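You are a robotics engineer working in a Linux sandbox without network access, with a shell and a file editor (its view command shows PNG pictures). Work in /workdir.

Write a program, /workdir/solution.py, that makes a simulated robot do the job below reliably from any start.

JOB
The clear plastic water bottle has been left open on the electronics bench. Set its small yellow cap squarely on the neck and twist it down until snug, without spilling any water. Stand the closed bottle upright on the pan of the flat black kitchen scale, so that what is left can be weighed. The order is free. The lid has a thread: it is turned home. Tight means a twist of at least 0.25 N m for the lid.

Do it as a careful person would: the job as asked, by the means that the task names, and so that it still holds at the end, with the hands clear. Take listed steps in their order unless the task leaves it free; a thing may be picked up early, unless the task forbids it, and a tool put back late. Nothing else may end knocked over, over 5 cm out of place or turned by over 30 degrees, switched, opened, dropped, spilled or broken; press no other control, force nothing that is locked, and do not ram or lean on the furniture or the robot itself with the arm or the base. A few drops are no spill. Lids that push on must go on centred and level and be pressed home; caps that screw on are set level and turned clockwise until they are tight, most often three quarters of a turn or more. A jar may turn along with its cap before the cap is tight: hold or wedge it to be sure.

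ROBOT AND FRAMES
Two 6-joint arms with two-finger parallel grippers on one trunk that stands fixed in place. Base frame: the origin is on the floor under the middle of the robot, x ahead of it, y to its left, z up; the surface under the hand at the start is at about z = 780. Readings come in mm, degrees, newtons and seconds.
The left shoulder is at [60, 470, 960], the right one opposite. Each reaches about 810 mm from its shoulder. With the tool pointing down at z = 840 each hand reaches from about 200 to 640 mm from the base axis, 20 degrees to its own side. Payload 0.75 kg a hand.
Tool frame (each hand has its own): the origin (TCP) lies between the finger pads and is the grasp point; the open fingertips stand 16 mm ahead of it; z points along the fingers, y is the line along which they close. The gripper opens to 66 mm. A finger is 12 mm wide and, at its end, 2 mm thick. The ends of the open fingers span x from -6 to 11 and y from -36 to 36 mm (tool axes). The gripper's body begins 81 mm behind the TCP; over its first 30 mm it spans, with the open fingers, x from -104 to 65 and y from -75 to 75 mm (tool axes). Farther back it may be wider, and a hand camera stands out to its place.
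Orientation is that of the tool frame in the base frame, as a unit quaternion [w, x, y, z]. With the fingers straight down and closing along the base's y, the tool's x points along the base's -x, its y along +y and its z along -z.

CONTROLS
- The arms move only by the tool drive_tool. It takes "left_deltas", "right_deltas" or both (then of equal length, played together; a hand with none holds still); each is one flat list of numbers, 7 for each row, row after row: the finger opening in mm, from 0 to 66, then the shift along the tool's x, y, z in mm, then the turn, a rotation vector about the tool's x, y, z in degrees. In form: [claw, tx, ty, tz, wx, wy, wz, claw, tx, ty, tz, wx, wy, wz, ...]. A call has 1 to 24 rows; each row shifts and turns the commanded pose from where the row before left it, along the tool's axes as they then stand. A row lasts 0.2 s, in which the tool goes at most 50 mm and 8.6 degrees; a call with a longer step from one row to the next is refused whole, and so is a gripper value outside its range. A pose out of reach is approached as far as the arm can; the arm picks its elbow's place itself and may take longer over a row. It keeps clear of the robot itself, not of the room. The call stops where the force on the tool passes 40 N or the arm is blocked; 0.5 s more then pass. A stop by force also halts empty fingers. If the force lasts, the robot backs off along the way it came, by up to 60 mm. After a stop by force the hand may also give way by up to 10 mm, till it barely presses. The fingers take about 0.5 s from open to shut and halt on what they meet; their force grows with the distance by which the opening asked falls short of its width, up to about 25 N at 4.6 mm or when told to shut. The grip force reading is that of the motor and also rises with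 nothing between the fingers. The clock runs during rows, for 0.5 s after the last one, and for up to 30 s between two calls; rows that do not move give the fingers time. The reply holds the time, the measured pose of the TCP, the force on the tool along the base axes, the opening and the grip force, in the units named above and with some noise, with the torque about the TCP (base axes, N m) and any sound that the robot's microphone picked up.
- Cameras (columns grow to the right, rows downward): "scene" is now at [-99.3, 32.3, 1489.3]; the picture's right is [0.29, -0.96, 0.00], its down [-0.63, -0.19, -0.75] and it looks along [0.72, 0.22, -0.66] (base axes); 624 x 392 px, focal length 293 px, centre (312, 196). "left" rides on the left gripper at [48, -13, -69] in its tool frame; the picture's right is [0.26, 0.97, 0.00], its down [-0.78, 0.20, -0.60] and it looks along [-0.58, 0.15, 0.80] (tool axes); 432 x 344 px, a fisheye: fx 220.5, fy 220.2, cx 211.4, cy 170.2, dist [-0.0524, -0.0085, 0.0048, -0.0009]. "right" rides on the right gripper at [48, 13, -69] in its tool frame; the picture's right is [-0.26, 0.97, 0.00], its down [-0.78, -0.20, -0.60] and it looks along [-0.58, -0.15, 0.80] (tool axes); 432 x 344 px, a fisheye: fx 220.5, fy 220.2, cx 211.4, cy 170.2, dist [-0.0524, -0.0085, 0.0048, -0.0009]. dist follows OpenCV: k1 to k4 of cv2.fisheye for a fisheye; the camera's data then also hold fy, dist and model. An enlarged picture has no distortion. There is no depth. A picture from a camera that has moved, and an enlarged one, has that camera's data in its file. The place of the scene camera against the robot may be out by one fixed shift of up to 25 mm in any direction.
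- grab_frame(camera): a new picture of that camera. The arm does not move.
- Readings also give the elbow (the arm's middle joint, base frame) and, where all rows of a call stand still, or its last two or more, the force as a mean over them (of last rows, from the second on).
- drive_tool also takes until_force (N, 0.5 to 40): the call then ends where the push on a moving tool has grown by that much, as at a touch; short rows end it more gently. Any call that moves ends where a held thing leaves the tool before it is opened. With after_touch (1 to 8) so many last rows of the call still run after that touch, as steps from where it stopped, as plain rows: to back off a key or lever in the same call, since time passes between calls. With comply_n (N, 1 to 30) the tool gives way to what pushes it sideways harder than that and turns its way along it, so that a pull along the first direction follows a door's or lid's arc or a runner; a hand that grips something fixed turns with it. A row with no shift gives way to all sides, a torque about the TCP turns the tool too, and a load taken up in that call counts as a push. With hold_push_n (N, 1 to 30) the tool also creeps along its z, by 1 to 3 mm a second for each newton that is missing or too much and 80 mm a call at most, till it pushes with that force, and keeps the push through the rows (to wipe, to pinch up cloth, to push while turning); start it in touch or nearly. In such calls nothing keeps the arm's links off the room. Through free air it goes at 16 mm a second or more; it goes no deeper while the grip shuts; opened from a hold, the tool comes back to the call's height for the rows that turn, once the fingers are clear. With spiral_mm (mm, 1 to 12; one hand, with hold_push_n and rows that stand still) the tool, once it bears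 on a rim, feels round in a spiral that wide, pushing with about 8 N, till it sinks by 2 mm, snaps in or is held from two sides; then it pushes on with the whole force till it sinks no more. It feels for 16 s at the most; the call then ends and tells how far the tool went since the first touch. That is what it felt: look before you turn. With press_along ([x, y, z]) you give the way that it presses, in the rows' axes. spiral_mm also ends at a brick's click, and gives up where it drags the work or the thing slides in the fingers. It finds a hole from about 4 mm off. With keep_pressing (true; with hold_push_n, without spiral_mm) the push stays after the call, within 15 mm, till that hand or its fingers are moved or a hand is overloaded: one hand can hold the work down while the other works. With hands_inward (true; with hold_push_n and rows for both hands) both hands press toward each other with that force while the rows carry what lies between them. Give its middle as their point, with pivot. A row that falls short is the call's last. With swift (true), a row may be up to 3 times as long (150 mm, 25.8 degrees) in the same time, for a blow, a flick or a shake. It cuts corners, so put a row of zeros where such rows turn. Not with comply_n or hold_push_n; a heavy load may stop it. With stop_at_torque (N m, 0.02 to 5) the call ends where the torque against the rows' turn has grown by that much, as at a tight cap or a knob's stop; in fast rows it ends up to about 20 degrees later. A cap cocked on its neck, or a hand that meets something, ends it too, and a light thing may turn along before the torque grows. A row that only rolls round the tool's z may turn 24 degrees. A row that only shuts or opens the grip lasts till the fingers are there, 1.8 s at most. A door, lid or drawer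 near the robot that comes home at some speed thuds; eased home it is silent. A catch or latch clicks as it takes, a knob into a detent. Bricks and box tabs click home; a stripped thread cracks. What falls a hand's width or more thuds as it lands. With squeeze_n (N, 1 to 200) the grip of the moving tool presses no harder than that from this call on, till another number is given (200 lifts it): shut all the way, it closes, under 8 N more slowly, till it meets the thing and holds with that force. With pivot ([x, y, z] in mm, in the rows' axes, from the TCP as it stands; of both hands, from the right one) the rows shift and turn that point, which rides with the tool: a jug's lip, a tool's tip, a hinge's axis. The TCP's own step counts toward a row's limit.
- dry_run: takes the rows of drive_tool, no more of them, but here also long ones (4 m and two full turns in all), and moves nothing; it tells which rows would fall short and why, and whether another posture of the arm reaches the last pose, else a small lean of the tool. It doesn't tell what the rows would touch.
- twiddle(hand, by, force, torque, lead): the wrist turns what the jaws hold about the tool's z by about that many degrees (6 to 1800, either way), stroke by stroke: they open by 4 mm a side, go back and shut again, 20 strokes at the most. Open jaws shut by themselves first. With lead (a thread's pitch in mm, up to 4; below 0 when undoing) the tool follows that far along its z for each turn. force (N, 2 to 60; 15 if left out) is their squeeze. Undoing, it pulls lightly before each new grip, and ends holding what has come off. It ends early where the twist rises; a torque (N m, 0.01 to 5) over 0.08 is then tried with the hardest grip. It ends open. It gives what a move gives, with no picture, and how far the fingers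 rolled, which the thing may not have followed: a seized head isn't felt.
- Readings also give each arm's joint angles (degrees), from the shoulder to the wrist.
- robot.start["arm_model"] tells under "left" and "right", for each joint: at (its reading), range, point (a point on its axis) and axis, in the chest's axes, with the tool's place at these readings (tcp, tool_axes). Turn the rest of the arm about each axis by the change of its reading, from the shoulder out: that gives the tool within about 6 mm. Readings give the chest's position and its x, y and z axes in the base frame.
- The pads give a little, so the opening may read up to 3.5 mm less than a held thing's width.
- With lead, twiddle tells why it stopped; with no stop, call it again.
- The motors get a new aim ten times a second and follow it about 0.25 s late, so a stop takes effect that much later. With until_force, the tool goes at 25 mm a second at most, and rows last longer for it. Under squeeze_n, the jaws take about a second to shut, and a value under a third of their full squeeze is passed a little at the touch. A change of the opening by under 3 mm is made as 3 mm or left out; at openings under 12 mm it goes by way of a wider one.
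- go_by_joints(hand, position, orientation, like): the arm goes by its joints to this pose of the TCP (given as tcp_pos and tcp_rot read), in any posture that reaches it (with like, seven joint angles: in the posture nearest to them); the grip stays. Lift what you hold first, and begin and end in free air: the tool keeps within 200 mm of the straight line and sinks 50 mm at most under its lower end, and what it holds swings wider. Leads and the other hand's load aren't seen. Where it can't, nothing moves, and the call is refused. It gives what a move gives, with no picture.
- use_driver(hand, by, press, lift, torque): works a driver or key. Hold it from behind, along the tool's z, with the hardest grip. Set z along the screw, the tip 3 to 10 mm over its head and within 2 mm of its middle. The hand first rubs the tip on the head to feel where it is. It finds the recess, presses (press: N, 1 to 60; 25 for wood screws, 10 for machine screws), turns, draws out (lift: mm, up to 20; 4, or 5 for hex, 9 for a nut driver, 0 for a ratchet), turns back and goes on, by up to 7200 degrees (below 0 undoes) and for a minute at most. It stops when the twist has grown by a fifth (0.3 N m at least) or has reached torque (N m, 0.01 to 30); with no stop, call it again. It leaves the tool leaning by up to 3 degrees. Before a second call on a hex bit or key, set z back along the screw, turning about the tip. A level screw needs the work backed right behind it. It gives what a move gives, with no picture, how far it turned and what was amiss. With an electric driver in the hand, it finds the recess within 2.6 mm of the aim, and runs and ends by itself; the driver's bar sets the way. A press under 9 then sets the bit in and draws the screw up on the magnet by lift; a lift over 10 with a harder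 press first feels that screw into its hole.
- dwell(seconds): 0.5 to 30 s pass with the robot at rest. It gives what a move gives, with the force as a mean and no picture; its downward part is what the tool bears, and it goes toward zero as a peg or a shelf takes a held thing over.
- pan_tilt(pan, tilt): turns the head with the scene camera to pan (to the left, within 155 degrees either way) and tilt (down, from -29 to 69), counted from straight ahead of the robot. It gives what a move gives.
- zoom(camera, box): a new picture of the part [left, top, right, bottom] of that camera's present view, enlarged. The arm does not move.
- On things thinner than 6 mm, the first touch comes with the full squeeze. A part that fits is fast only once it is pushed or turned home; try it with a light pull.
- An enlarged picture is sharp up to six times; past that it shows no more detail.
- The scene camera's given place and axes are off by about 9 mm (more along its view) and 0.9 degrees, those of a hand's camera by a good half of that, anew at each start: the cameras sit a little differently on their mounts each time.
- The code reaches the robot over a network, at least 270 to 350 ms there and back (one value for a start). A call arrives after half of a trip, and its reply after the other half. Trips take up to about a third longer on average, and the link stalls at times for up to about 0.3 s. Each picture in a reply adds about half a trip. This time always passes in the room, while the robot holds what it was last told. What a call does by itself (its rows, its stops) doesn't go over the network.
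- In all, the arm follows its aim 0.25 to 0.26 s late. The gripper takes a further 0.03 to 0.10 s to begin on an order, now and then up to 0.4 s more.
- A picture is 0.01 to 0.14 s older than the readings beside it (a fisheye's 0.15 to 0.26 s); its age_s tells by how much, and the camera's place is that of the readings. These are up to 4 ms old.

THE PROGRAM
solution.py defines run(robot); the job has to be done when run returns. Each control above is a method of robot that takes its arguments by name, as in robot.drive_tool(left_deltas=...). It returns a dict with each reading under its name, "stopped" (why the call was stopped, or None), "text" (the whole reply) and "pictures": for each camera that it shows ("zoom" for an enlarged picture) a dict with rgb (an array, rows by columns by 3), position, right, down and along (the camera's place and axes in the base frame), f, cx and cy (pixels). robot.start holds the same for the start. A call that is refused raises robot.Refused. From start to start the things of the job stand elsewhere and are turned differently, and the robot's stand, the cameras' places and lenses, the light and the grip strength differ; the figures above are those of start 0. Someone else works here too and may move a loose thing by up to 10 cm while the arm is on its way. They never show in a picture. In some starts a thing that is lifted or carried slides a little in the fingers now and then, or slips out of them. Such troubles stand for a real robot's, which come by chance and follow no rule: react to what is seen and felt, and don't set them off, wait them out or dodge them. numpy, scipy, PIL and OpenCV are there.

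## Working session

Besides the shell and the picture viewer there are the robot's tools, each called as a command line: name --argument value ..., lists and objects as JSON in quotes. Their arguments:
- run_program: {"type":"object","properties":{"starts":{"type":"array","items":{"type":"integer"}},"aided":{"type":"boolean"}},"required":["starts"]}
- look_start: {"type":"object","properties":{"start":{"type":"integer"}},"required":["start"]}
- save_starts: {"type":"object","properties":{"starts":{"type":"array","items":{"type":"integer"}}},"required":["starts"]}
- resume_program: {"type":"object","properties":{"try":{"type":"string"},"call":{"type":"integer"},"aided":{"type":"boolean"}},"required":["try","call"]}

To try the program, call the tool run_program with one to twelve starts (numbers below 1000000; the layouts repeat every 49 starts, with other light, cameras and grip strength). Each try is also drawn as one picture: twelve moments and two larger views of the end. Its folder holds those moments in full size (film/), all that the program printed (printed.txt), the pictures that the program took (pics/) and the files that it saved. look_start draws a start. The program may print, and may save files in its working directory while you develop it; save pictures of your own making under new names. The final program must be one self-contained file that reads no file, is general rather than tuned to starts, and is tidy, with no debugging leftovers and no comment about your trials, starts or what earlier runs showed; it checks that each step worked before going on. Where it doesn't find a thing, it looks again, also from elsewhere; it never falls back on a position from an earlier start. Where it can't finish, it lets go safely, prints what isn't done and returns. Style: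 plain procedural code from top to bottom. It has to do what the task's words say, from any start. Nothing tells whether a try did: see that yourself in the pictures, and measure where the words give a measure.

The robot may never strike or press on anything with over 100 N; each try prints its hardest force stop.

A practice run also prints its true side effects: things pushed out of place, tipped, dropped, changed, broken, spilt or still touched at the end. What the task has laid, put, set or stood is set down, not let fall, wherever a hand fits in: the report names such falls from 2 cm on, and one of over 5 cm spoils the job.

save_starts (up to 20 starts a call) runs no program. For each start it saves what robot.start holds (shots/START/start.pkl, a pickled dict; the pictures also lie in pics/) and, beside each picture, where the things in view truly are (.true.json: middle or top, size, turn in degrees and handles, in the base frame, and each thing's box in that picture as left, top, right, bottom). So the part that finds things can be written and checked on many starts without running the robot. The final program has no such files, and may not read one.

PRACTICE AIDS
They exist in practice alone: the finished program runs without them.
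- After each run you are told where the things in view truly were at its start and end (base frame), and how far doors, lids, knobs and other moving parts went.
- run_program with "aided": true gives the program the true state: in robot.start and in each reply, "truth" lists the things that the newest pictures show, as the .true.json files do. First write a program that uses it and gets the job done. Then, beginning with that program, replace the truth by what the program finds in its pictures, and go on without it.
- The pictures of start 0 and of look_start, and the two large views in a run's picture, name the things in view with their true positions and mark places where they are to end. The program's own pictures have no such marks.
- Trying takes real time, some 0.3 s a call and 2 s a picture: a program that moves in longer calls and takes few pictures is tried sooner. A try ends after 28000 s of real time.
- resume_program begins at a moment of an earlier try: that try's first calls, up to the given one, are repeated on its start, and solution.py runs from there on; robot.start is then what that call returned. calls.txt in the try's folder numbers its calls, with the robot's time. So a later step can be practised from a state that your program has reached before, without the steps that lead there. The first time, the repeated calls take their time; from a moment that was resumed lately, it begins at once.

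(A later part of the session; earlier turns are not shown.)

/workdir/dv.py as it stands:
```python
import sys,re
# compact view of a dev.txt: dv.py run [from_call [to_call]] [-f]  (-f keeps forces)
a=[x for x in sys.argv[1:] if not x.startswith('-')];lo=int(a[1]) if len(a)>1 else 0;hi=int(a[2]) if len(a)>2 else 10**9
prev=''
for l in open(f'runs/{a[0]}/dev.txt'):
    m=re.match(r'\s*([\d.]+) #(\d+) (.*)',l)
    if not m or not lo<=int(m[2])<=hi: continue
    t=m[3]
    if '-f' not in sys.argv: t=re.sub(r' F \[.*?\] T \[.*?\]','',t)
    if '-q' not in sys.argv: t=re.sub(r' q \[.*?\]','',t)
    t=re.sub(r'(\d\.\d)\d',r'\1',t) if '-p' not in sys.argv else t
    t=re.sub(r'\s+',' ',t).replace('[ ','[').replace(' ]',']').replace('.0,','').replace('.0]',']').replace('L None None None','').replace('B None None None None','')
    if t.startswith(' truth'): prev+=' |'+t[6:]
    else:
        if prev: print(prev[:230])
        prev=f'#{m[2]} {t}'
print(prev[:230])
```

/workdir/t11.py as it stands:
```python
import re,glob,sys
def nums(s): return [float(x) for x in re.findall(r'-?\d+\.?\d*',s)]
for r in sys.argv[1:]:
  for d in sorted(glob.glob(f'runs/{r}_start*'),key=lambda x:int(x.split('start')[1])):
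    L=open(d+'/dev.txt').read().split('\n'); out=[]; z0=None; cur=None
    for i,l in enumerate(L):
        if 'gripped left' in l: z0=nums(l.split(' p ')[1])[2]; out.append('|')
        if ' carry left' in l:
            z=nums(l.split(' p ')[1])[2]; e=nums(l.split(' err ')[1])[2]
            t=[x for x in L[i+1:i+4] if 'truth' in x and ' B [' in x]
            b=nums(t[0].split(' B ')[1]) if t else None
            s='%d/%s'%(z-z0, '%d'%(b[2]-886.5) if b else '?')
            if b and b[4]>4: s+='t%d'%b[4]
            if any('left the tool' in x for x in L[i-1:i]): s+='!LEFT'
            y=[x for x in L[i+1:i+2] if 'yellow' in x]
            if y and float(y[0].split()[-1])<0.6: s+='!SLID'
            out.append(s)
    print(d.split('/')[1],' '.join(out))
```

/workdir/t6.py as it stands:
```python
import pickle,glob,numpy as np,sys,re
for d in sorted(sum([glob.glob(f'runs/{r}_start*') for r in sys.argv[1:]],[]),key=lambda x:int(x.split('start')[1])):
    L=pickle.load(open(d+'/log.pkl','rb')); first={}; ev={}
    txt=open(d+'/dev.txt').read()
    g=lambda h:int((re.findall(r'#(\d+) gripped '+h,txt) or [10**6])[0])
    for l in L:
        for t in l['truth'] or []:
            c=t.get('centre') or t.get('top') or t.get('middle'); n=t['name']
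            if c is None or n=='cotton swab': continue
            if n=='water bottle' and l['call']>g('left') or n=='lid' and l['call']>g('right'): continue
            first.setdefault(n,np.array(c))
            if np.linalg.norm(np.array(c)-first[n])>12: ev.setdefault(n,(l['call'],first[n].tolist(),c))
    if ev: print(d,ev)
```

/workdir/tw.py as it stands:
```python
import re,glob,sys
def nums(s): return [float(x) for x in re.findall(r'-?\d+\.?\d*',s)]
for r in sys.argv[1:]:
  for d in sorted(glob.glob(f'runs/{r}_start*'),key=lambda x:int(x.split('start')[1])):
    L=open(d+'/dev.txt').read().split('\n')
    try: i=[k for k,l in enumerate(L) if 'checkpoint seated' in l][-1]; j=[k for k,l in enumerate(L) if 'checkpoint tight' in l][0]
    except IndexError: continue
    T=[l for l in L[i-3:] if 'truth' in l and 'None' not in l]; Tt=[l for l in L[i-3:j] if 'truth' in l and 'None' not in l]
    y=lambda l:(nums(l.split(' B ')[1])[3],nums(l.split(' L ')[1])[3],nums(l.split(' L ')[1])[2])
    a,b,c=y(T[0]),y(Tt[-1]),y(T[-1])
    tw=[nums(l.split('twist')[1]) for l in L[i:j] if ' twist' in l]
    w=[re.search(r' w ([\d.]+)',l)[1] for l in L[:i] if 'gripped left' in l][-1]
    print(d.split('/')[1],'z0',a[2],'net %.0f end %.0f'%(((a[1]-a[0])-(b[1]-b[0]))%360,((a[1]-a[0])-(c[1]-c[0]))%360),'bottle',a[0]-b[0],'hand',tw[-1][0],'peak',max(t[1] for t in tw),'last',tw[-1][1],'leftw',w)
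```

run_program --starts '[22,26,27,33,35,36,38,39,0,3,7,15]' --aided true

```text
start 22: the program ran to its end; ended at 578 s after 436 calls; force stops 0; side effects: none; picture: runs/038_start22/film.png
truly, at the start (base frame, mm): water bottle middle [452.0, 22.0, 886.0], turned 113.0 degrees; kitchen scale pan top [675.0, -190.0, 798.0], turned -90.0 degrees; lid middle [450.0, -150.0, 786.0], turned -90.0 degrees
truly, at the end (base frame, mm): water bottle middle [651.0, -201.0, 904.0], turned 105.0 degrees; lid middle [651.0, -201.0, 1008.0], turned -36.0 degrees; propeller tray middle [577.0, 450.0, 789.0], turned -90.0 degrees; kitchen scale tare button middle [571.0, -245.0, 799.0], slid to -0.0 (shut 0.0, open 2.0); throttle stick middle [641.0, 132.0, 840.0], turned to -0.0 degrees (shut 0.0, open 48.0)
truly, parts that move: kitchen scale tare button slides from 0 (shut) to 2 (open) mm: -0 at the start, -0 to -0 on the way, -0 at the end; throttle stick turns from 0 (shut) to 48 (open) degrees: -0 at the start, -0 to -0 on the way, -0 at the end; pitch stick turns from 0 (shut) to 24 (open) degrees: -0 at the start, -0 to -0 on the way, -0 at the end; radio power key slides from 0 (shut) to 2 (open) mm: -0 at the start, -0 to -0 on the way, -0 at the end; arming switch turns from 0 (shut) to 40 (open) degrees: -0 at the start, -0 to -0 on the way, -0 at the end; flux remover spray trigger turns from 0 (shut) to 20 (open) degrees: -0 at the start, -0 to -0 on the way, -0 at the end
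Done: the cap is tight and the bottle stands on the pan.

start 26: the program ran to its end; ended at 547 s after 407 calls; force stops 0; side effects: none; picture: runs/038_start26/film.png
truly, at the start (base frame, mm): water bottle middle [361.0, 63.0, 886.0], turned 133.0 degrees; kitchen scale pan top [675.0, -90.0, 798.0], turned -90.0 degrees; lid middle [450.0, -50.0, 786.0], turned -90.0 degrees
truly, at the end (base frame, mm): water bottle middle [661.0, -72.0, 904.0], turned 106.0 degrees; throttle stick middle [641.0, 232.0, 840.0], turned to -0.0 degrees (shut 0.0, open 48.0); propeller tray middle [577.0, 550.0, 789.0], turned -90.0 degrees; arming switch middle [676.0, 251.0, 832.0], turned to -0.0 degrees (shut 0.0, open 40.0); kitchen scale tare button middle [571.0, -145.0, 799.0], slid to -0.0 (shut 0.0, open 2.0); radio power key middle [649.0, 190.0, 820.0], slid to -0.0 (shut 0.0, open 2.0); radio transmitter middle [649.0, 190.0, 800.0], turned -90.0 degrees; pitch stick middle [649.0, 148.0, 842.0], turned to -0.0 degrees (shut 0.0, open 24.0); lid middle [661.0, -72.0, 1008.0], turned -5.0 degrees
truly, parts that move: throttle stick turns from 0 (shut) to 48 (open) degrees: -0 at the start, -0 to -0 on the way, -0 at the end; arming switch turns from 0 (shut) to 40 (open) degrees: -0 at the start, -0 to -0 on the way, -0 at the end; radio power key slides from 0 (shut) to 2 (open) mm: -0 at the start, -0 to -0 on the way, -0 at the end; kitchen scale tare button slides from 0 (shut) to 2 (open) mm: -0 at the start, -0 to -0 on the way, -0 at the end; pitch stick turns from 0 (shut) to 24 (open) degrees: -0 at the start, -0 to -0 on the way, -0 at the end; flux remover spray trigger turns from 0 (shut) to 20 (open) degrees: -0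 at the start, -0 to -0 on the way, -0 at the end
Done: the cap is tight and the bottle stands on the pan.

start 27: the program ran to its end; ended at 610 s after 460 calls; force stops 0; side effects: none; picture: runs/038_start27/film.png
truly, at the start (base frame, mm): water bottle middle [416.0, 1.0, 886.0], turned 112.0 degrees; kitchen scale pan top [675.0, -140.0, 798.0], turned -90.0 degrees; lid middle [450.0, -100.0, 786.0], turned -90.0 degrees
truly, at the end (base frame, mm): water bottle middle [695.0, -146.0, 904.0], turned 43.0 degrees; kitchen scale pan top [675.0, -140.0, 798.0], turned -90.0 degrees; kitchen scale tare button middle [571.0, -195.0, 799.0], slid to -0.0 (shut 0.0, open 2.0); propeller tray middle [577.0, 500.0, 789.0], turned -90.0 degrees; lid middle [695.0, -146.0, 1008.0], turned -117.0 degrees; throttle stick middle [641.0, 182.0, 840.0], turned to -0.0 degrees (shut 0.0, open 48.0); arming switch middle [676.0, 201.0, 832.0], turned to -0.0 degrees (shut 0.0, open 40.0)
truly, parts that move: kitchen scale tare button slides from 0 (shut) to 2 (open) mm: -0 at the start, -0 to -0 on the way, -0 at the end; throttle stick turns from 0 (shut) to 48 (open) degrees: -0 at the start, -0 to -0 on the way, -0 at the end; arming switch turns from 0 (shut) to 40 (open) degrees: -0 at the start, -0 to -0 on the way, -0 at the end; pitch stick turns from 0 (shut) to 24 (open) degrees: -0 at the start, -0 to -0 on the way, -0 at the end; radio power key slides from 0 (shut) to 2 (open) mm: -0 at the start, -0 to -0 on the way, -0 at the end; flux remover spray trigger turns from 0 (shut) to 20 (open) degrees: -0 at the start, -0 to -0 on the way, -0 at the end
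Done: the cap is tight and the bottle stands on the pan.

start 33: the program ran to its end; ended at 360 s after 250 calls; force stops 0; side effects: none; picture: runs/038_start33/film.png
truly, at the start (base frame, mm): water bottle middle [452.0, 74.0, 886.0], turned 32.0 degrees; kitchen scale pan top [675.0, -140.0, 798.0], turned -90.0 degrees; lid middle [450.0, -100.0, 786.0], turned -90.0 degrees
truly, at the end (base frame, mm): water bottle middle [337.0, -129.0, 886.0], turned 14.0 degrees; kitchen scale pan top [675.0, -140.0, 798.0], turned -90.0 degrees; lid middle [483.0, -221.0, 786.0], turned -102.0 degrees; propeller tray middle [577.0, 500.0, 789.0], turned -90.0 degrees
truly, parts that move: kitchen scale tare button slides from 0 (shut) to 2 (open) mm: -0 at the start, -0 to -0 on the way, -0 at the end; throttle stick turns from 0 (shut) to 48 (open) degrees: -0 at the start, -0 to -0 on the way, -0 at the end; arming switch turns from 0 (shut) to 40 (open) degrees: -0 at the start, -0 to -0 on the way, -0 at the end; radio power key slides from 0 (shut) to 2 (open) mm: -0 at the start, -0 to -0 on the way, -0 at the end; pitch stick turns from 0 (shut) to 24 (open) degrees: -0 at the start, -0 to -0 on the way, -0 at the end
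Not done: the cap is not tight and the bottle is not on the pan, because test.

start 35: the program ran to its end; ended at 593 s after 446 calls; force stops 0; side effects: none; picture: runs/038_start35/film.png
truly, at the start (base frame, mm): water bottle middle [480.0, -24.0, 886.0], turned -5.0 degrees; kitchen scale pan top [675.0, -190.0, 798.0], turned -90.0 degrees; lid middle [450.0, -150.0, 786.0], turned -90.0 degrees
truly, at the end (base frame, mm): water bottle middle [688.0, -175.0, 904.0], turned -60.0 degrees; kitchen scale pan top [675.0, -190.0, 798.0], turned -90.0 degrees; kitchen scale tare button middle [571.0, -245.0, 799.0], slid to -0.0 (shut 0.0, open 2.0); propeller tray middle [577.0, 450.0, 789.0], turned -90.0 degrees; lid middle [688.0, -175.0, 1008.0], turned -17.0 degrees; throttle stick middle [641.0, 132.0, 840.0], turned to -0.0 degrees (shut 0.0, open 48.0)
truly, parts that move: kitchen scale tare button slides from 0 (shut) to 2 (open) mm: -0 at the start, -0 to -0 on the way, -0 at the end; throttle stick turns from 0 (shut) to 48 (open) degrees: -0 at the start, -0 to -0 on the way, -0 at the end; pitch stick turns from 0 (shut) to 24 (open) degrees: -0 at the start, -0 to -0 on the way, -0 at the end; radio power key slides from 0 (shut) to 2 (open) mm: -0 at the start, -0 to -0 on the way, -0 at the end; arming switch turns from 0 (shut) to 40 (open) degrees: -0 at the start, -0 to -0 on the way, -0 at the end; flux remover spray trigger turns from 0 (shut) to 20 (open) degrees: -0 at the start, -0 to -0 on the way, -0 at the end
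Done: the cap is tight and the bottle stands on the pan.

start 36: the program ran to its end; ended at 687 s after 497 calls; force stops 0; side effects: none; picture: runs/038_start36/film.png
truly, at the start (base frame, mm): water bottle middle [447.0, -38.0, 886.0], turned -139.0 degrees; kitchen scale pan top [675.0, -190.0, 798.0], turned -90.0 degrees; lid middle [450.0, -150.0, 786.0], turned -90.0 degrees
truly, at the end (base frame, mm): water bottle middle [667.0, -179.0, 904.0], turned -172.0 degrees; propeller tray middle [577.0, 450.0, 789.0], turned -90.0 degrees; lid middle [667.0, -179.0, 1008.0], turned -9.0 degrees; kitchen scale tare button middle [571.0, -245.0, 799.0], slid to -0.0 (shut 0.0, open 2.0); throttle stick middle [641.0, 132.0, 840.0], turned to -0.0 degrees (shut 0.0, open 48.0)
truly, parts that move: kitchen scale tare button slides from 0 (shut) to 2 (open) mm: -0 at the start, -0 to -0 on the way, -0 at the end; throttle stick turns from 0 (shut) to 48 (open) degrees: -0 at the start, -0 to -0 on the way, -0 at the end; pitch stick turns from 0 (shut) to 24 (open) degrees: -0 at the start, -0 to -0 on the way, -0 at the end; radio power key slides from 0 (shut) to 2 (open) mm: -0 at the start, -0 to -0 on the way, -0 at the end; arming switch turns from 0 (shut) to 40 (open) degrees: -0 at the start, -0 to -0 on the way, -0 at the end; flux remover spray trigger turns from 0 (shut) to 20 (open) degrees: -0 at the start, -0 to -0 on the way, -0 at the end
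Done: the cap is tight and the bottle stands on the pan.

start 38: the program ran to its end; ended at 574 s after 431 calls; force stops 0; side effects: none; picture: runs/038_start38/film.png
truly, at the start (base frame, mm): water bottle middle [385.0, 0.0, 886.0], turned 52.0 degrees; kitchen scale pan top [675.0, -140.0, 798.0], turned -90.0 degrees; lid middle [450.0, -100.0, 786.0], turned -90.0 degrees
truly, at the end (base frame, mm): water bottle middle [681.0, -138.0, 904.0], turned 15.0 degrees; kitchen scale pan top [675.0, -140.0, 798.0], turned -90.0 degrees; kitchen scale tare button middle [571.0, -195.0, 799.0], slid to -0.0 (shut 0.0, open 2.0); lid middle [681.0, -138.0, 1008.0], turned -8.0 degrees; propeller tray middle [577.0, 500.0, 789.0], turned -90.0 degrees; throttle stick middle [641.0, 182.0, 840.0], turned to -0.0 degrees (shut 0.0, open 48.0)
truly, parts that move: kitchen scale tare button slides from 0 (shut) to 2 (open) mm: -0 at the start, -0 to -0 on the way, -0 at the end; throttle stick turns from 0 (shut) to 48 (open) degrees: -0 at the start, -0 to -0 on the way, -0 at the end; arming switch turns from 0 (shut) to 40 (open) degrees: -0 at the start, -0 to -0 on the way, -0 at the end; pitch stick turns from 0 (shut) to 24 (open) degrees: -0 at the start, -0 to -0 on the way, -0 at the end; radio power key slides from 0 (shut) to 2 (open) mm: -0 at the start, -0 to -0 on the way, -0 at the end; flux remover spray trigger turns from 0 (shut) to 20 (open) degrees: -0 at the start, -0 to -0 on the way, -0 at the end
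Done: the cap is tight and the bottle stands on the pan.

start 39: the program ran to its end; ended at 665 s after 515 calls; force stops 0; side effects: none; picture: runs/038_start39/film.png
truly, at the start (base frame, mm): water bottle middle [394.0, 59.0, 886.0], turned 109.0 degrees; kitchen scale pan top [675.0, -140.0, 798.0], turned -90.0 degrees; lid middle [450.0, -100.0, 786.0], turned -90.0 degrees
truly, at the end (base frame, mm): water bottle middle [676.0, -139.0, 904.0], turned 76.0 degrees; kitchen scale pan top [675.0, -140.0, 798.0], turned -90.0 degrees; propeller tray middle [577.0, 500.0, 789.0], turned -90.0 degrees; kitchen scale tare button middle [571.0, -195.0, 799.0], slid to -0.0 (shut 0.0, open 2.0); lid middle [676.0, -139.0, 1008.0], turned -6.0 degrees; throttle stick middle [641.0, 182.0, 840.0], turned to -0.0 degrees (shut 0.0, open 48.0); arming switch middle [676.0, 201.0, 832.0], turned to -0.0 degrees (shut 0.0, open 40.0)
truly, parts that move: throttle stick turns from 0 (shut) to 48 (open) degrees: -0 at the start, -0 to -0 on the way, -0 at the end; kitchen scale tare button slides from 0 (shut) to 2 (open) mm: -0 at the start, -0 to -0 on the way, -0 at the end; arming switch turns from 0 (shut) to 40 (open) degrees: -0 at the start, -0 to -0 on the way, -0 at the end; radio power key slides from 0 (shut) to 2 (open) mm: -0 at the start, -0 to -0 on the way, -0 at the end; pitch stick turns from 0 (shut) to 24 (open) degrees: -0 at the start, -0 to -0 on the way, -0 at the end; flux remover spray trigger turns from 0 (shut) to 20 (open) degrees: -0 at the start, -0 to -0 on the way, -0 at the end
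Done: the cap is tight and the bottle stands on the pan.

start 0: the program ran to its end; ended at 677 s after 518 calls; force stops 0; side effects: none; picture: runs/038_start0/film.png
truly, at the start (base frame, mm): water bottle middle [462.0, 43.0, 886.0], turned 107.0 degrees; kitchen scale pan top [675.0, -140.0, 798.0], turned -90.0 degrees; lid middle [450.0, -100.0, 786.0], turned -90.0 degrees
truly, at the end (base frame, mm): water bottle middle [669.0, -154.0, 904.0], turned 46.0 degrees; kitchen scale pan top [675.0, -140.0, 798.0], turned -90.0 degrees; lid middle [669.0, -154.0, 1008.0], turned -28.0 degrees; kitchen scale tare button middle [571.0, -195.0, 799.0], slid to -0.0 (shut 0.0, open 2.0); propeller tray middle [577.0, 500.0, 789.0], turned -90.0 degrees; throttle stick middle [641.0, 182.0, 840.0], turned to -0.0 degrees (shut 0.0, open 48.0); arming switch middle [676.0, 201.0, 832.0], turned to -0.0 degrees (shut 0.0, open 40.0)
truly, parts that move: kitchen scale tare button slides from 0 (shut) to 2 (open) mm: -0 at the start, -0 to -0 on the way, -0 at the end; throttle stick turns from 0 (shut) to 48 (open) degrees: -0 at the start, -0 to -0 on the way, -0 at the end; arming switch turns from 0 (shut) to 40 (open) degrees: -0 at the start, -0 to -0 on the way, -0 at the end; pitch stick turns from 0 (shut) to 24 (open) degrees: -0 at the start, -0 to -0 on the way, -0 at the end; radio power key slides from 0 (shut) to 2 (open) mm: -0 at the start, -0 to -0 on the way, -0 at the end; flux remover spray trigger turns from 0 (shut) to 20 (open) degrees: -0 at the start, -0 to -0 on the way, -0 at the end
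Done: the cap is tight and the bottle stands on the pan.

start 3: the program ran to its end; ended at 671 s after 489 calls; force stops 0; side effects: none; picture: runs/038_start3/film.png
truly, at the start (base frame, mm): water bottle middle [414.0, 30.0, 886.0], turned 16.0 degrees; kitchen scale pan top [675.0, -190.0, 798.0], turned -90.0 degrees; lid middle [450.0, -150.0, 786.0], turned -90.0 degrees
truly, at the end (base frame, mm): water bottle middle [669.0, -182.0, 904.0], turned 8.0 degrees; kitchen scale pan top [675.0, -190.0, 798.0], turned -90.0 degrees; lid middle [669.0, -182.0, 1008.0], turned 15.0 degrees; kitchen scale tare button middle [571.0, -245.0, 799.0], slid to -0.0 (shut 0.0, open 2.0); propeller tray middle [577.0, 450.0, 789.0], turned -90.0 degrees; throttle stick middle [641.0, 132.0, 840.0], turned to -0.0 degrees (shut 0.0, open 48.0)
truly, parts that move: kitchen scale tare button slides from 0 (shut) to 2 (open) mm: -0 at the start, -0 to -0 on the way, -0 at the end; throttle stick turns from 0 (shut) to 48 (open) degrees: -0 at the start, -0 to -0 on the way, -0 at the end; radio power key slides from 0 (shut) to 2 (open) mm: -0 at the start, -0 to -0 on the way, -0 at the end; pitch stick turns from 0 (shut) to 24 (open) degrees: -0 at the start, -0 to -0 on the way, -0 at the end; arming switch turns from 0 (shut) to 40 (open) degrees: -0 at the start, -0 to -0 on the way, -0 at the end; flux remover spray trigger turns from 0 (shut) to 20 (open) degrees: -0 at the start, -0 to -0 on the way, -0 at the end
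Done: the cap is tight and the bottle stands on the pan.

start 7: the program ran to its end; ended at 792 s after 588 calls; force stops 0; side effects: none; picture: runs/038_start7/film.png
truly, at the start (base frame, mm): water bottle middle [458.0, 141.0, 886.0], turned -48.0 degrees; kitchen scale pan top [675.0, -90.0, 798.0], turned -90.0 degrees; lid middle [450.0, -50.0, 786.0], turned -90.0 degrees
truly, at the end (base frame, mm): water bottle middle [672.0, -103.0, 904.0], turned -114.0 degrees; kitchen scale pan top [675.0, -90.0, 798.0], turned -90.0 degrees; throttle stick middle [641.0, 232.0, 840.0], turned to -0.0 degrees (shut 0.0, open 48.0); propeller tray middle [577.0, 550.0, 789.0], turned -90.0 degrees; lid middle [672.0, -103.0, 1008.0], turned -18.0 degrees; kitchen scale tare button middle [571.0, -145.0, 799.0], slid to -0.0 (shut 0.0, open 2.0); arming switch middle [676.0, 251.0, 832.0], turned to -0.0 degrees (shut 0.0, open 40.0); radio power key middle [649.0, 190.0, 820.0], slid to -0.0 (shut 0.0, open 2.0); radio transmitter middle [649.0, 190.0, 800.0], turned -90.0 degrees; pitch stick middle [649.0, 148.0, 842.0], turned to -0.0 degrees (shut 0.0, open 24.0)
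truly, parts that move: throttle stick turns from 0 (shut) to 48 (open) degrees: -0 at the start, -0 to -0 on the way, -0 at the end; arming switch turns from 0 (shut) to 40 (open) degrees: -0 at the start, -0 to -0 on the way, -0 at the end; kitchen scale tare button slides from 0 (shut) to 2 (open) mm: -0 at the start, -0 to -0 on the way, -0 at the end; pitch stick turns from 0 (shut) to 24 (open) degrees: -0 at the start, -0 to -0 on the way, -0 at the end; radio power key slides from 0 (shut) to 2 (open) mm: -0 at the start, -0 to -0 on the way, -0 at the end; flux remover spray trigger turns from 0 (shut) to 20 (open) degrees: -0 at the start, -0 to -0 on the way, -0 at the end
Done: the cap is tight and the bottle stands on the pan.

start 15: the program ran to its end; ended at 589 s after 443 calls; force stops 0; side effects: none; picture: runs/038_start15/film.png
truly, at the start (base frame, mm): water bottle middle [427.0, 46.0, 886.0], turned -124.0 degrees; kitchen scale pan top [675.0, -190.0, 798.0], turned -90.0 degrees; lid middle [450.0, -150.0, 786.0], turned -90.0 degrees
truly, at the end (base frame, mm): water bottle middle [667.0, -209.0, 904.0], turned 151.0 degrees; kitchen scale pan top [675.0, -190.0, 798.0], turned -90.0 degrees; lid middle [667.0, -209.0, 1008.0], turned -58.0 degrees; propeller tray middle [577.0, 450.0, 789.0], turned -90.0 degrees; kitchen scale tare button middle [571.0, -245.0, 799.0], slid to -0.0 (shut 0.0, open 2.0)
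truly, parts that move: kitchen scale tare button slides from 0 (shut) to 2 (open) mm: -0 at the start, -0 to -0 on the way, -0 at the end; throttle stick turns from 0 (shut) to 48 (open) degrees: -0 at the start, -0 to -0 on the way, -0 at the end; radio power key slides from 0 (shut) to 2 (open) mm: -0 at the start, -0 to -0 on the way, -0 at the end; arming switch turns from 0 (shut) to 40 (open) degrees: -0 at the start, -0 to -0 on the way, -0 at the end; pitch stick turns from 0 (shut) to 24 (open) degrees: -0 at the start, -0 to -0 on the way, -0 at the end; flux remover spray trigger turns from 0 (shut) to 20 (open) degrees: -0 at the start, -0 to -0 on the way, -0 at the end
Done: the cap is tight and the bottle stands on the pan.
```

```bash
cd /workdir; python3 ev.py 038; python3 t11.py 038 | cut -c1-300; python3 tw.py 038; python3 t6.py 038; grep -h "put down" runs/038_start*/dev.txt
```

```text
start0 L23.1@23 c8 L23.5@70 R30.8@99 c5 INJECT L23.0@148 c12 L37.1@197 gap-0.0 gap-6.8 T271.0:0.48 R28.9@431 c18 off [ -0.62 -11.55 0. ]
start3 L22.9@25 R30.4@56 c4 SLID L22.9@98 c1 INJECT L23.3@136 c11 L35.6@183 gap-6.4 T272.0:0.46 R28.5@343 c18 off [19.9 41.19 0. ] R28.9@443 c5 off [-1.18 8.42 0. ]
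start7 L23.2@37 c6 L23.0@80 R30.5@114 c3 SLID L22.7@154 c3 SLID    >> drive_tool ["left hand out of reach, approached as far as the ar L22.7@192 c8 SLID L22.7@230 c11 L35.6@276 gap-2.0 gap-6.9 T268.0:0.49 R25.7@456 c6 INJECT off [-237.67 -71.1 0. ] R27.3@512 c15 off [ 2.46 -9.83 0. ]
start15 L23.0@26 R30.8@57 c5 LEFT c1 L23.0@100 c9 L36.3@143 capslid(1,22) gap-6.5 T272.0:0.47 R30.0@315 c6 INJECT off [-240.7 47.14 0. ] R30.4@372 c14 off [ -2.58 -17.5 0. ]
start22 L23.0@22 R30.6@52 c5 INJECT L23.0@100 c4 SLID L23.0@135 c6 L35.3@172 gap-7.3 T336.0:0.46 R29.2@362 c15 off [-19.65 -11.18 0. ]
start26 L22.8@19 R30.7@53 putdown R30.7@98 c11 L37.0@152 gap-5.6 T272.0:0.51 R30.0@320 c18 off [-6.86 11.71 0. ]
start27 L22.7@24 c5 INJECT L22.6@71 c7 L22.7@113 R31.1@146 c10 L36.0@195 capslid(4,24) gap-5.7 T354.0:0.47 R27.8@379 c17 off [30.05 -9.9 0. ]
start33 L22.6@25 c8 L22.6@74 R30.4@97 c5 INJECT L22.6@148 c12 L34.8@198 GIVEUP test putdown
start35 L23.5@24 c5 INJECT L23.8@70 c7 L23.5@112 R30.0@138 c13 L35.2@194 gap-6.6 T272.0:0.53 R28.5@363 c17 off [25.34 10.19 0. ]
start36 L22.9@21 c5 SLID    >> drive_tool ["left hand out of reach, approached as far as the ar L22.9@62 c6 L23.1@101 R30.4@123 c2 INJECT L22.9@164 c4 SLID L23.1@202 c11 L36.7@248 gap-7.4 T268.0:0.5 R29.4@410 c18 off [-1.21 11.29 0. ]
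start38 L23.0@19 c8 L22.8@69 R30.6@93 c5 INJECT L22.8@142 c10 L36.4@192 gap-7.0 T280.0:0.46 R27.2@356 c15 off [11.88 7.69 0. ]
start39 L23.0@26 R30.2@58 c5 INJECT L23.0@106 c4 SLID L23.0@144 c9 L36.7@186 capslid(3,22) gap-4.0 gap-0.5 gap-0.1 gap-8.0 T268.0:0.49 R27.4@422 c19 off [5. 1.31 0. ]
038_start0 | 0/0 0/0 1/1 7/8 10/10 0/0 9/10 12/13 | 0/0 0/0 7/8 13/15 20/21 | 0/0 0/0 8/9 13/14 18/18 18/18 14/14 14/14 12/12 12/12 12/11 12/11 |
038_start3 | 0/0 0/0 0/1 15/0!SLID | 0/0 | 0/0 0/0 1/1 5/5 7/7 17/17t5 16/16 16/15 13/12 13/12 12/11 |
038_start7 | 0/0 0/0 6/5 12/12 8/8 13/12 | 0/0 2/2 20/0!SLID | 0/0 0/0 17/0!SLID | 0/0 0/0 4/4 12/12 19/16t5 19/15 16/12 14/5!SLID | 0/0 0/0 6/6 13/13 18/18 16/16 15/16 14/15 14/14 12/13 14/15 |
038_start15 | 0/0 0/0 2/3 7/8 11/12 25/0!LEFT | 0/0 0/0 6/6 10/10 27/26 23/23 20/19 16/15 14/14 |
038_start22 | 0/0 0/0 2/2 16/16 16/16 | 0/0 0/0 1/1 14/0!SLID | 0/0 0/0 0/1 13/13 16/16 14/14 |
038_start26 | 0/0 0/0 7/7 15/15 19/19 17/17 14/14 13/12 13/12 12/11 11/11 |
038_start27 | 0/0 0/0 1/1 6/6 10/10 | 0/0 0/0 0/1 1/1 6/6 12/12 17/17 | 0/0 0/0 9/9 19/18 17/16 15/14 13/12 12/11 12/10 11/9 |
038_start33 | 0/0 0/0 5/5 9/9 12/13 4/3 11/11 13/13 | 0/0 0/0 7/7 13/13 20/20 | 0/0 0/0 8/8 13/14 18/19 19/19 17/17 14/14 12/12 13/13 13/13 12/12 |
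038_start35 | 0/0 0/0 1/1 1/2t9 1/2t12 | 0/0 0/0 1/1 2/2t8 2/2t7 10/9t7 14/13t7 | 0/0 0/0 1/2 7/7 11/11 18/19 18/19 14/14 15/16 14/15 13/13 13/14 12/13 |
038_start36 | 0/0 0/0 0/0 0/0 13/0!SLID | 0/0 0/0 0/0 0/0 5/5 10/10 | 0/0 0/0 | 0/0 0/0 8/8 17/1!SLID | 0/0 0/0 6/6 11/12 17/17 17/17 15/15 13/13 13/13 13/13 13/13 |
038_start38 | 0/0 0/0 4/4 8/8 12/12 1/1 10/10 13/14 | 0/0 0/0 5/6 13/14 19/19 | 0/0 0/0 8/9 12/12 17/17 17/16 14/14 13/12 12/11 13/12 |
038_start39 | 0/0 0/0 4/5 11/11 19/19 | 0/0 0/0 4/4 17/0!SLID | 0/0 0/0 6/6 11/11 16/16 16/16 14/14 13/13 12/12 |
038_start0 z0 993.0 net 262 end 262 bottle 0.0 hand 271.0 peak 0.48 last 0.48 leftw 37.1
038_start3 z0 993.0 net 265 end 265 bottle 0.0 hand 272.0 peak 0.46 last 0.46 leftw 35.6
038_start7 z0 993.0 net 264 end 264 bottle 0.0 hand 268.0 peak 0.49 last 0.49 leftw 35.6
038_start15 z0 994.0 net 264 end 264 bottle 1.0 hand 272.0 peak 0.47 last 0.47 leftw 36.3
038_start22 z0 994.0 net 319 end 318 bottle 0.0 hand 336.0 peak 0.46 last 0.46 leftw 35.3
038_start26 z0 994.0 net 261 end 262 bottle 0.0 hand 272.0 peak 0.51 last 0.51 leftw 37.0
038_start27 z0 995.0 net 348 end 348 bottle 0.0 hand 354.0 peak 0.47 last 0.47 leftw 36.0
038_start35 z0 993.0 net 266 end 266 bottle 0.0 hand 272.0 peak 0.53 last 0.53 leftw 35.2
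038_start36 z0 993.0 net 264 end 263 bottle 0.0 hand 268.0 peak 0.5 last 0.5 leftw 36.7
038_start38 z0 993.0 net 262 end 261 bottle 4.0 hand 280.0 peak 0.46 last 0.46 leftw 36.4
038_start39 z0 993.0 net 263 end 262 bottle 0.0 hand 268.0 peak 0.49 last 0.49 leftw 36.7
 103.3 #70 put down [ 487.06 -217.82  779.04]
 334.1 #237 put down [ 484.52 -219.34  780.34]
```

```bash
cd /workdir; python3 dv.py 038_start35 22 36 -f; python3 dv.py 038_start35 70 86 -f; echo; python3 dv.py 038_start3 343 430 | grep -v yellow | cut -c1-200
```

```text
#22 at bottle left p [501.6 -6.4 982.1] err [-2.6 0.1 -9.9] rerr [1.2 0.9 -0.4] F [-9.6, 7.6, 4] T [0.2, 0.1, 0] w 66.0
#24 gripped left p [501.8 -7.3 983.3] err [-2.4 -0.7 -8.7] rerr [0. 1.4 -0.3] F [-7.1, 4.8, 4.1] T [-0.2, 0.2, 0] w 23.5 | B [482 -22 887] -5.0 0 [780 993] L [450 -150 786] -90.0 0
#25 == checkpoint held 25
#29 pick_out cap_outline 3461 [450.2 -159.4 809.7] [448.9 -159.1 811.9] 1.0
#29 cap in scene [448.9 -159.1 780.] | B [482 -23 887] -5.0 0 [780 994] L [450 -150 786] -90.0 0
#29 room 85.3
#31 carry left p [501.9 -7.8 983.2] err [-2.3 -1.2 -20.8] rerr [0.2 2. -0.4] F [-0.4, -1.8, -4.4] T [-0.6, -0 0] w 23.5
#32 yellow 4469 1.0 | B [482 -23 887] -5.0 0 [780 994] L [450 -150 786] -90.0 0
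#33 carry left p [502.3 -7.4 983.] err [-1.8 -1.0 -33.] rerr [0.8 3.4 -0.2] F [1.3, -1.3, -8.2] T [-0.6, 0 0] w 23.2
#34 yellow 4469 1.0 | B [483 -22 887] -5.0 0 [780 993] L [450 -150 786] -90.0 0
#35 carry left p [501.5 -8.3 984.4] err [-2.1 -1.7 -43.6] rerr [2.4 3.6 -0.1] F [-1.5, 1.3, -12.2] T [-0.5, -0.1, 0] w 22.8
#36 yellow 4469 1.0 | B [487 -20 888] -6.0 4 [779 997] L [450 -150 786] -90.0 0
#70 gripped left p [503.6 12.5 980.] err [-4.2 -1.4 -9.2] rerr [0.1 1.5 -0.4] F [-9.6, 8.3, 2.2] T [-0.5, 0 0] w 23.8 | B [484 -3 887] -7.0 0 [780 993] L [450 -150 786] -90.0 0
#73 carry left p [504.2 11.4 980.1] err [-3.6 -2.5 -21.1] rerr [0.5 2.2 -0.5] F [-1.4, -0.8, -4.3] T [-0.6, -0 0] w 23.5
#74 yellow 3176 1.0 | B [484 -3 887] -7.0 0 [780 993] L [450 -150 786] -90.0 0
#75 carry left p [504.9 11.8 980.7] err [-2.3 -3.2 -32.5] rerr [0.9 3.1 -0.2] F [5.3, -6.9, -9.9] T [-0.5, -0 -0] w 23.0
#76 yellow 3176 1.0 | B [487 -1 887] -8.0 2 [779 995] L [450 -150 786] -90.0 0
#77 carry left p [504.4 11.7 981.4] err [-1.5 -4. -43.8] rerr [2.7 3.4 -0.3] F [10.1, -12.5, -14.6] T [-0.5, -0.2, 0] w 23.0
#78 yellow 3176 0.9 | B [488 2 888] -8.0 4 [779 997] L [450 -150 786] -90.0 0
#79 carry left p [486.6 33.5 982.] err [1.4 -0.9 -33.] rerr [2.5 2. 0.2] F [14.2, -12.6, -9.7] T [0.4, 0.1, -0] w 22.8
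#80 yellow 3176 0.9 | B [478 14 889] -9.0 8 [778 1000] L [450 -150 786] -90.0 0
#81 carry left p [464.8 50.5 982.1] err [1.7 -1.2 -38.3] rerr [3.2 2.8 0.4] F [14.6, -12.7, -13.3] T [0.3, 0.3, -0] w 22.8
#82 yellow 3176 0.9 | B [455 31 889] -9.0 7 [778 999] L [450 -150 786] -90.0 0
#83 carry left p [443.1 67.5 990.] err [2.0 -1.4 -35.7] rerr [3.3 3.1 0.2] F [12.5, -12.5, -13.6] T [0.3, 0.4, 0] w 22.8
#84 yellow 3176 0.9 | B [432 49 896] -10.0 7 [786 1007] L [450 -150 786] -90.0 0
#85 carry left p [439.6 70.1 994.1] err [2.1 -1.6 -35.6] rerr [3. 3.1 0.3] F [13 -10.7, -13.7] T [0.4, 0.4, -0] w 22.8
#86 yellow 3176 0.9 | B [429 50 900] -10.0 7 [790 1011] L [450 -150 786] -90.0 0

#343 gripped right p [343.2 -134. 976.3] err [0.1 -2.4 -5] rerr [-0.7 0.8 -0.4] w 28.5 | B [344 -134 887] 7.0 0 [780 993] L [344 -133 990] 14.0 0
#345 pick_out closed_outline 5326 [355.8 -135.9 992.9] [361.9 -137.5 986.6] 0.7
#345 OFFSET [-20.1 5.2 0.] [-20.0 3.9 0.]
#347 carry right p [342.5 -133.3 976.4] err [-0.5 -1.7 -16.9] rerr [-1.8 1.3 -0.2] w 28.3
#350 carry right p [342.2 -133.5 981.1] err [-1.5 -1.2 -24.2] rerr [-3. 2.1 0.1] w 25.7
#353 carry right p [343.3 -134.4 987.2] err [-1.4 -1.6 -27.3] rerr [-3.3 2.5 0.1] w 25.6
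#356 carry right p [369.8 -138. 999.6] err [-2.5 -0.4 -26.9] rerr [-2.9 2.5 0.2] w 25.6
#359 carry right p [397.3 -143.7 1014.7] err [-2.5 -1.1 -20.7] rerr [-2.1 1.9 0.1] w 25.6
#362 carry right p [423.5 -147.9 1024.3] err [-3.9 -0.4 -13.2] rerr [-1.5 1.4 0.1] w 25.6
#365 carry right p [451.1 -152.8 1021.1] err [-3.9 -0.4 -14.1] rerr [-1.3 1.4 0.4] w 25.6
#368 carry right p [478.8 -158. 1021.1] err [-3.7 -0.7 -13.3] rerr [-1.3 1.3 0.2] w 25.5
#371 carry right p [505.5 -162.4 1018.8] err [-4.6 -0.2 -14.8] rerr [-1.2 1.5 0.3] w 25.5
#374 carry right p [533.9 -168.3 1018.] err [-3.8 -1.1 -15.8] rerr [-1.1 1.7 0.2] w 25.5
#377 carry right p [560.9 -172.3 1017.9] err [-4.4 -0.3 -16.5] rerr [-1.2 1.9 0.3] w 25.5
#380 carry right p [589.7 -176.3 1018.3] err [-3.1 0.5 -16.7] rerr [-1.3 1.7 -0.] w 25.5
#383 carry right p [616.7 -182.3 1017.7] err [-3.6 -0.1 -17.8] rerr [-1.4 1.7 0.3] w 25.5
#386 carry right p [644.8 -186.3 1017.] err [-3.1 0.8 -19.2] rerr [-1.5 1.7 0.1] w 25.5
#389 carry right p [672.2 -192.5 1016.7] err [-3.0 0.4 -20.5] rerr [-1.1 2. 0.2] w 25.5
#392 carry right p [679.8 -193.4 1017.6] err [-3.5 0.8 -22.2] rerr [-1.1 2.1 0.1] w 25.5
#395 scale 0.6 [697.2 -203.7 790.1] 0
#396 pick_out closed_outline 2659 [771.7 -217.0 991.2] [853.0 -236.3 946.3] 0.4
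#396 pick_out closed_outline 878 [1366.2 -270.4 441.9] [1358.1 -271.6 447.6] 0.4
#396 pick_out closed_outline 116 [3631.9 -1071.2 -701.5] [4653.8 -1365.8 -1304.9] 0.8
#396 OFFSET [-20.0 3.9 0.] [-8.6 32.7 0.]
#397 carry right p [693.4 -171. 1018.1] err [-0.6 -2.6 -22.2] rerr [-1.3 2. -0.3] w 25.5
#400 carry right p [692.2 -165.1 1020.1] err [-0.0 -2.7 -21.4] rerr [-1. 2. -0.1] w 25.5
#403 scale 0.7 [694.2 -203.7 790.1] 0
#404 pick_out closed_outline 2317 [786.5 -185.6 992.9] [864.9 -201.3 949.8] 0.4
#404 pick_out closed_outline 252 [1030.2 -291.4 671.3] [1030.2 -291.4 671.3] 0.0
#404 OFFSET [-8.6 32.7 0.] None
#404 == checkpoint hover 404
#405 lower right p [692.6 -164.4 1017.7] err [0.3 -2.0 -19.8] rerr [-1.2 2.1 -0.2] w 25.5
#406 lower right p [692.5 -163.9 1017.7] err [0.2 -1.5 -15.8] rerr [-1. 1.7 -0.2] w 25.5
#407 lower right p [692.6 -163.3 1011.3] err [0.3 -0.9 -18.2] rerr [-1.1 1.9 -0.2] w 25.5
#408 lower right p [692.8 -163.2 1006.7] err [0.5 -0.8 -18.8] rerr [-1.1 2. -0.1] w 25.5
#409 lower right p [693. -163.2 1005.4] err [0.7 -0.8 -16.1] rerr [-1.1 1.7 -0.2] w 25.5
#410 lower right p [692.7 -162.9 999.5] err [0.4 -0.5 -18.] rerr [-1.3 1.9 -0.2] w 25.5
#411 lower right p [692.6 -163. 998.8] err [0.3 -0.6 -14.7] rerr [-1. 1.5 -0.2] w 25.5
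#412 lower right p [692.4 -162.9 998.8] err [0.1 -0.5 -10.7] rerr [-0.9 1.1 -0.2] w 25.5
#413 lower right p [692.4 -162.8 998.8] err [0.1 -0.4 -6.7] rerr [-0.7 0.6 -0.2] w 25.4
#414 lower right p [692.4 -162.9 998.8] err [0.1 -0.5 -2.7] rerr [-0.4 0.4 -0.2] w 25.4
#415 lower right p [692.3 -162.8 998.8] err [0.0 -0.4 1.3] rerr [-0.3 -0.1 -0.2] w 25.4
#416 lower right p [692.1 -162.8 998.8] err [-0.1 -0.4 5.3] rerr [-0.1 -0.6 -0.2] w 25.4 | B [694 -156 906] -19.0 4 [797 1015] L [692 -163 1009] -12.0 4
#418 open right p [691.2 -161.3 990.7] err [-1.0 1.0 -2.8] rerr [-0.2 0.1 0.] w 32.5 | B [696 -154 905] -18.0 3 [797 1014] L [698 -158 1009] -11.0 3
#420 open right p [690.6 -160.4 987.7] err [-1.6 1.9 -5.8] rerr [-0.2 0.6 0.1] w 41.9 | B [696 -151 905] -20.0 1 [798 1012] L [697 -153 1008] -12.0 1
#422 open right p [690.6 -160.8 986.2] err [-1.6 1.5 -7.3] rerr [-0.7 0.7 0.3] w 65.8 | B [695 -149 904] -20.0 0 [798 1011] L [695 -149 1008] -13.0 0 | B [690 -151 904] -4.0 0 [798 1011] L [690 -151 1
#429 pick_out closed_outline 3126 [737.4 -159.9 992.1] [729.5 -158.3 997.6] 0.9
#430 scale 0.6 [697.2 -197.7 790.1] 0
#430 CHECK [729.5 -158.3 997.6] [700.2 -197.7 0.] off [19.9 41.1 0.] | B [690 -151 904] -4.0 0 [798 1011] L [690 -151 1008] 3.0 0
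```

```bash
cd /workdir; python3 dv.py 038_start39 186 345 | grep -E "axis|fit held|RESULT|cap sits|look down" | cut -c1-220
```

```text
#188 cap sits [2.4 -0.4 17.6] 30.2 | B [346 -126 887] 98.0 0 [780 993] L [484 -219 838] -102.0 1
#191 look down right p [377.2 -104.8 1062.8] err [1.2 -0.0 -4.8] rerr [-0.4 0.3 -0.4] w 30.2
#194 look down right p [382.8 -96.7 1040.3] err [0.1 1.2 5.1] rerr [0.8 -0.8 -0.1] w 30.2
#195 axis [0.0 -0.1] 0.3 [0.0 -0.3] 0.7
#195 look down right p [382.8 -96.7 1040.3] err [0.1 1.2 5.1] rerr [0.5 -0.9 -0.1] w 30.2
#196 axis [0. 0.1] 0.3 [0. -0.1] 0.7
#197 cap sits [2.7 -0.4 21.9] 30.2 | B [346 -126 887] 98.0 0 [780 993] L [380 -100 1025] -81.0 0
#201 fit held [2.4 0.2 21.3] 0.7 ring [348.8 -126.0 980.9] 0.8
#207 fit held [2.5 0.2 21.3] 0.7 ring [348.6 -126.1 981.3] 0.6
#231 RESULT (0, 0) gap -4.0 | B [346 -127 887] 98.0 0 [780 994] L [347 -127 997] -82.0 0
#243 fit held [2.8 0.0 21.4] 0.7 ring [348.6 -126.9 981] 0.6
#263 RESULT (0, 0) gap -0.4 | B [346 -127 887] 98.0 0 [780 993] L [348 -127 1000] -82.0 1
#272 fit held [2.6 -0.3 21] 0.7 ring [348.7 -126.8 980.9] 0.7
#284 RESULT (-0.9, 0) gap -0.1 | B [346 -127 887] 98.0 0 [780 993] L [348 -126 1000] -82.0 1
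#295 fit held [2.7 0.0 21.5] 0.7 ring [348.6 -126.9 981.4] 0.6
#308 RESULT (0.9, 0) gap -7.9 | B [346 -127 887] 98.0 0 [780 993] L [347 -127 993] -82.0 0
```

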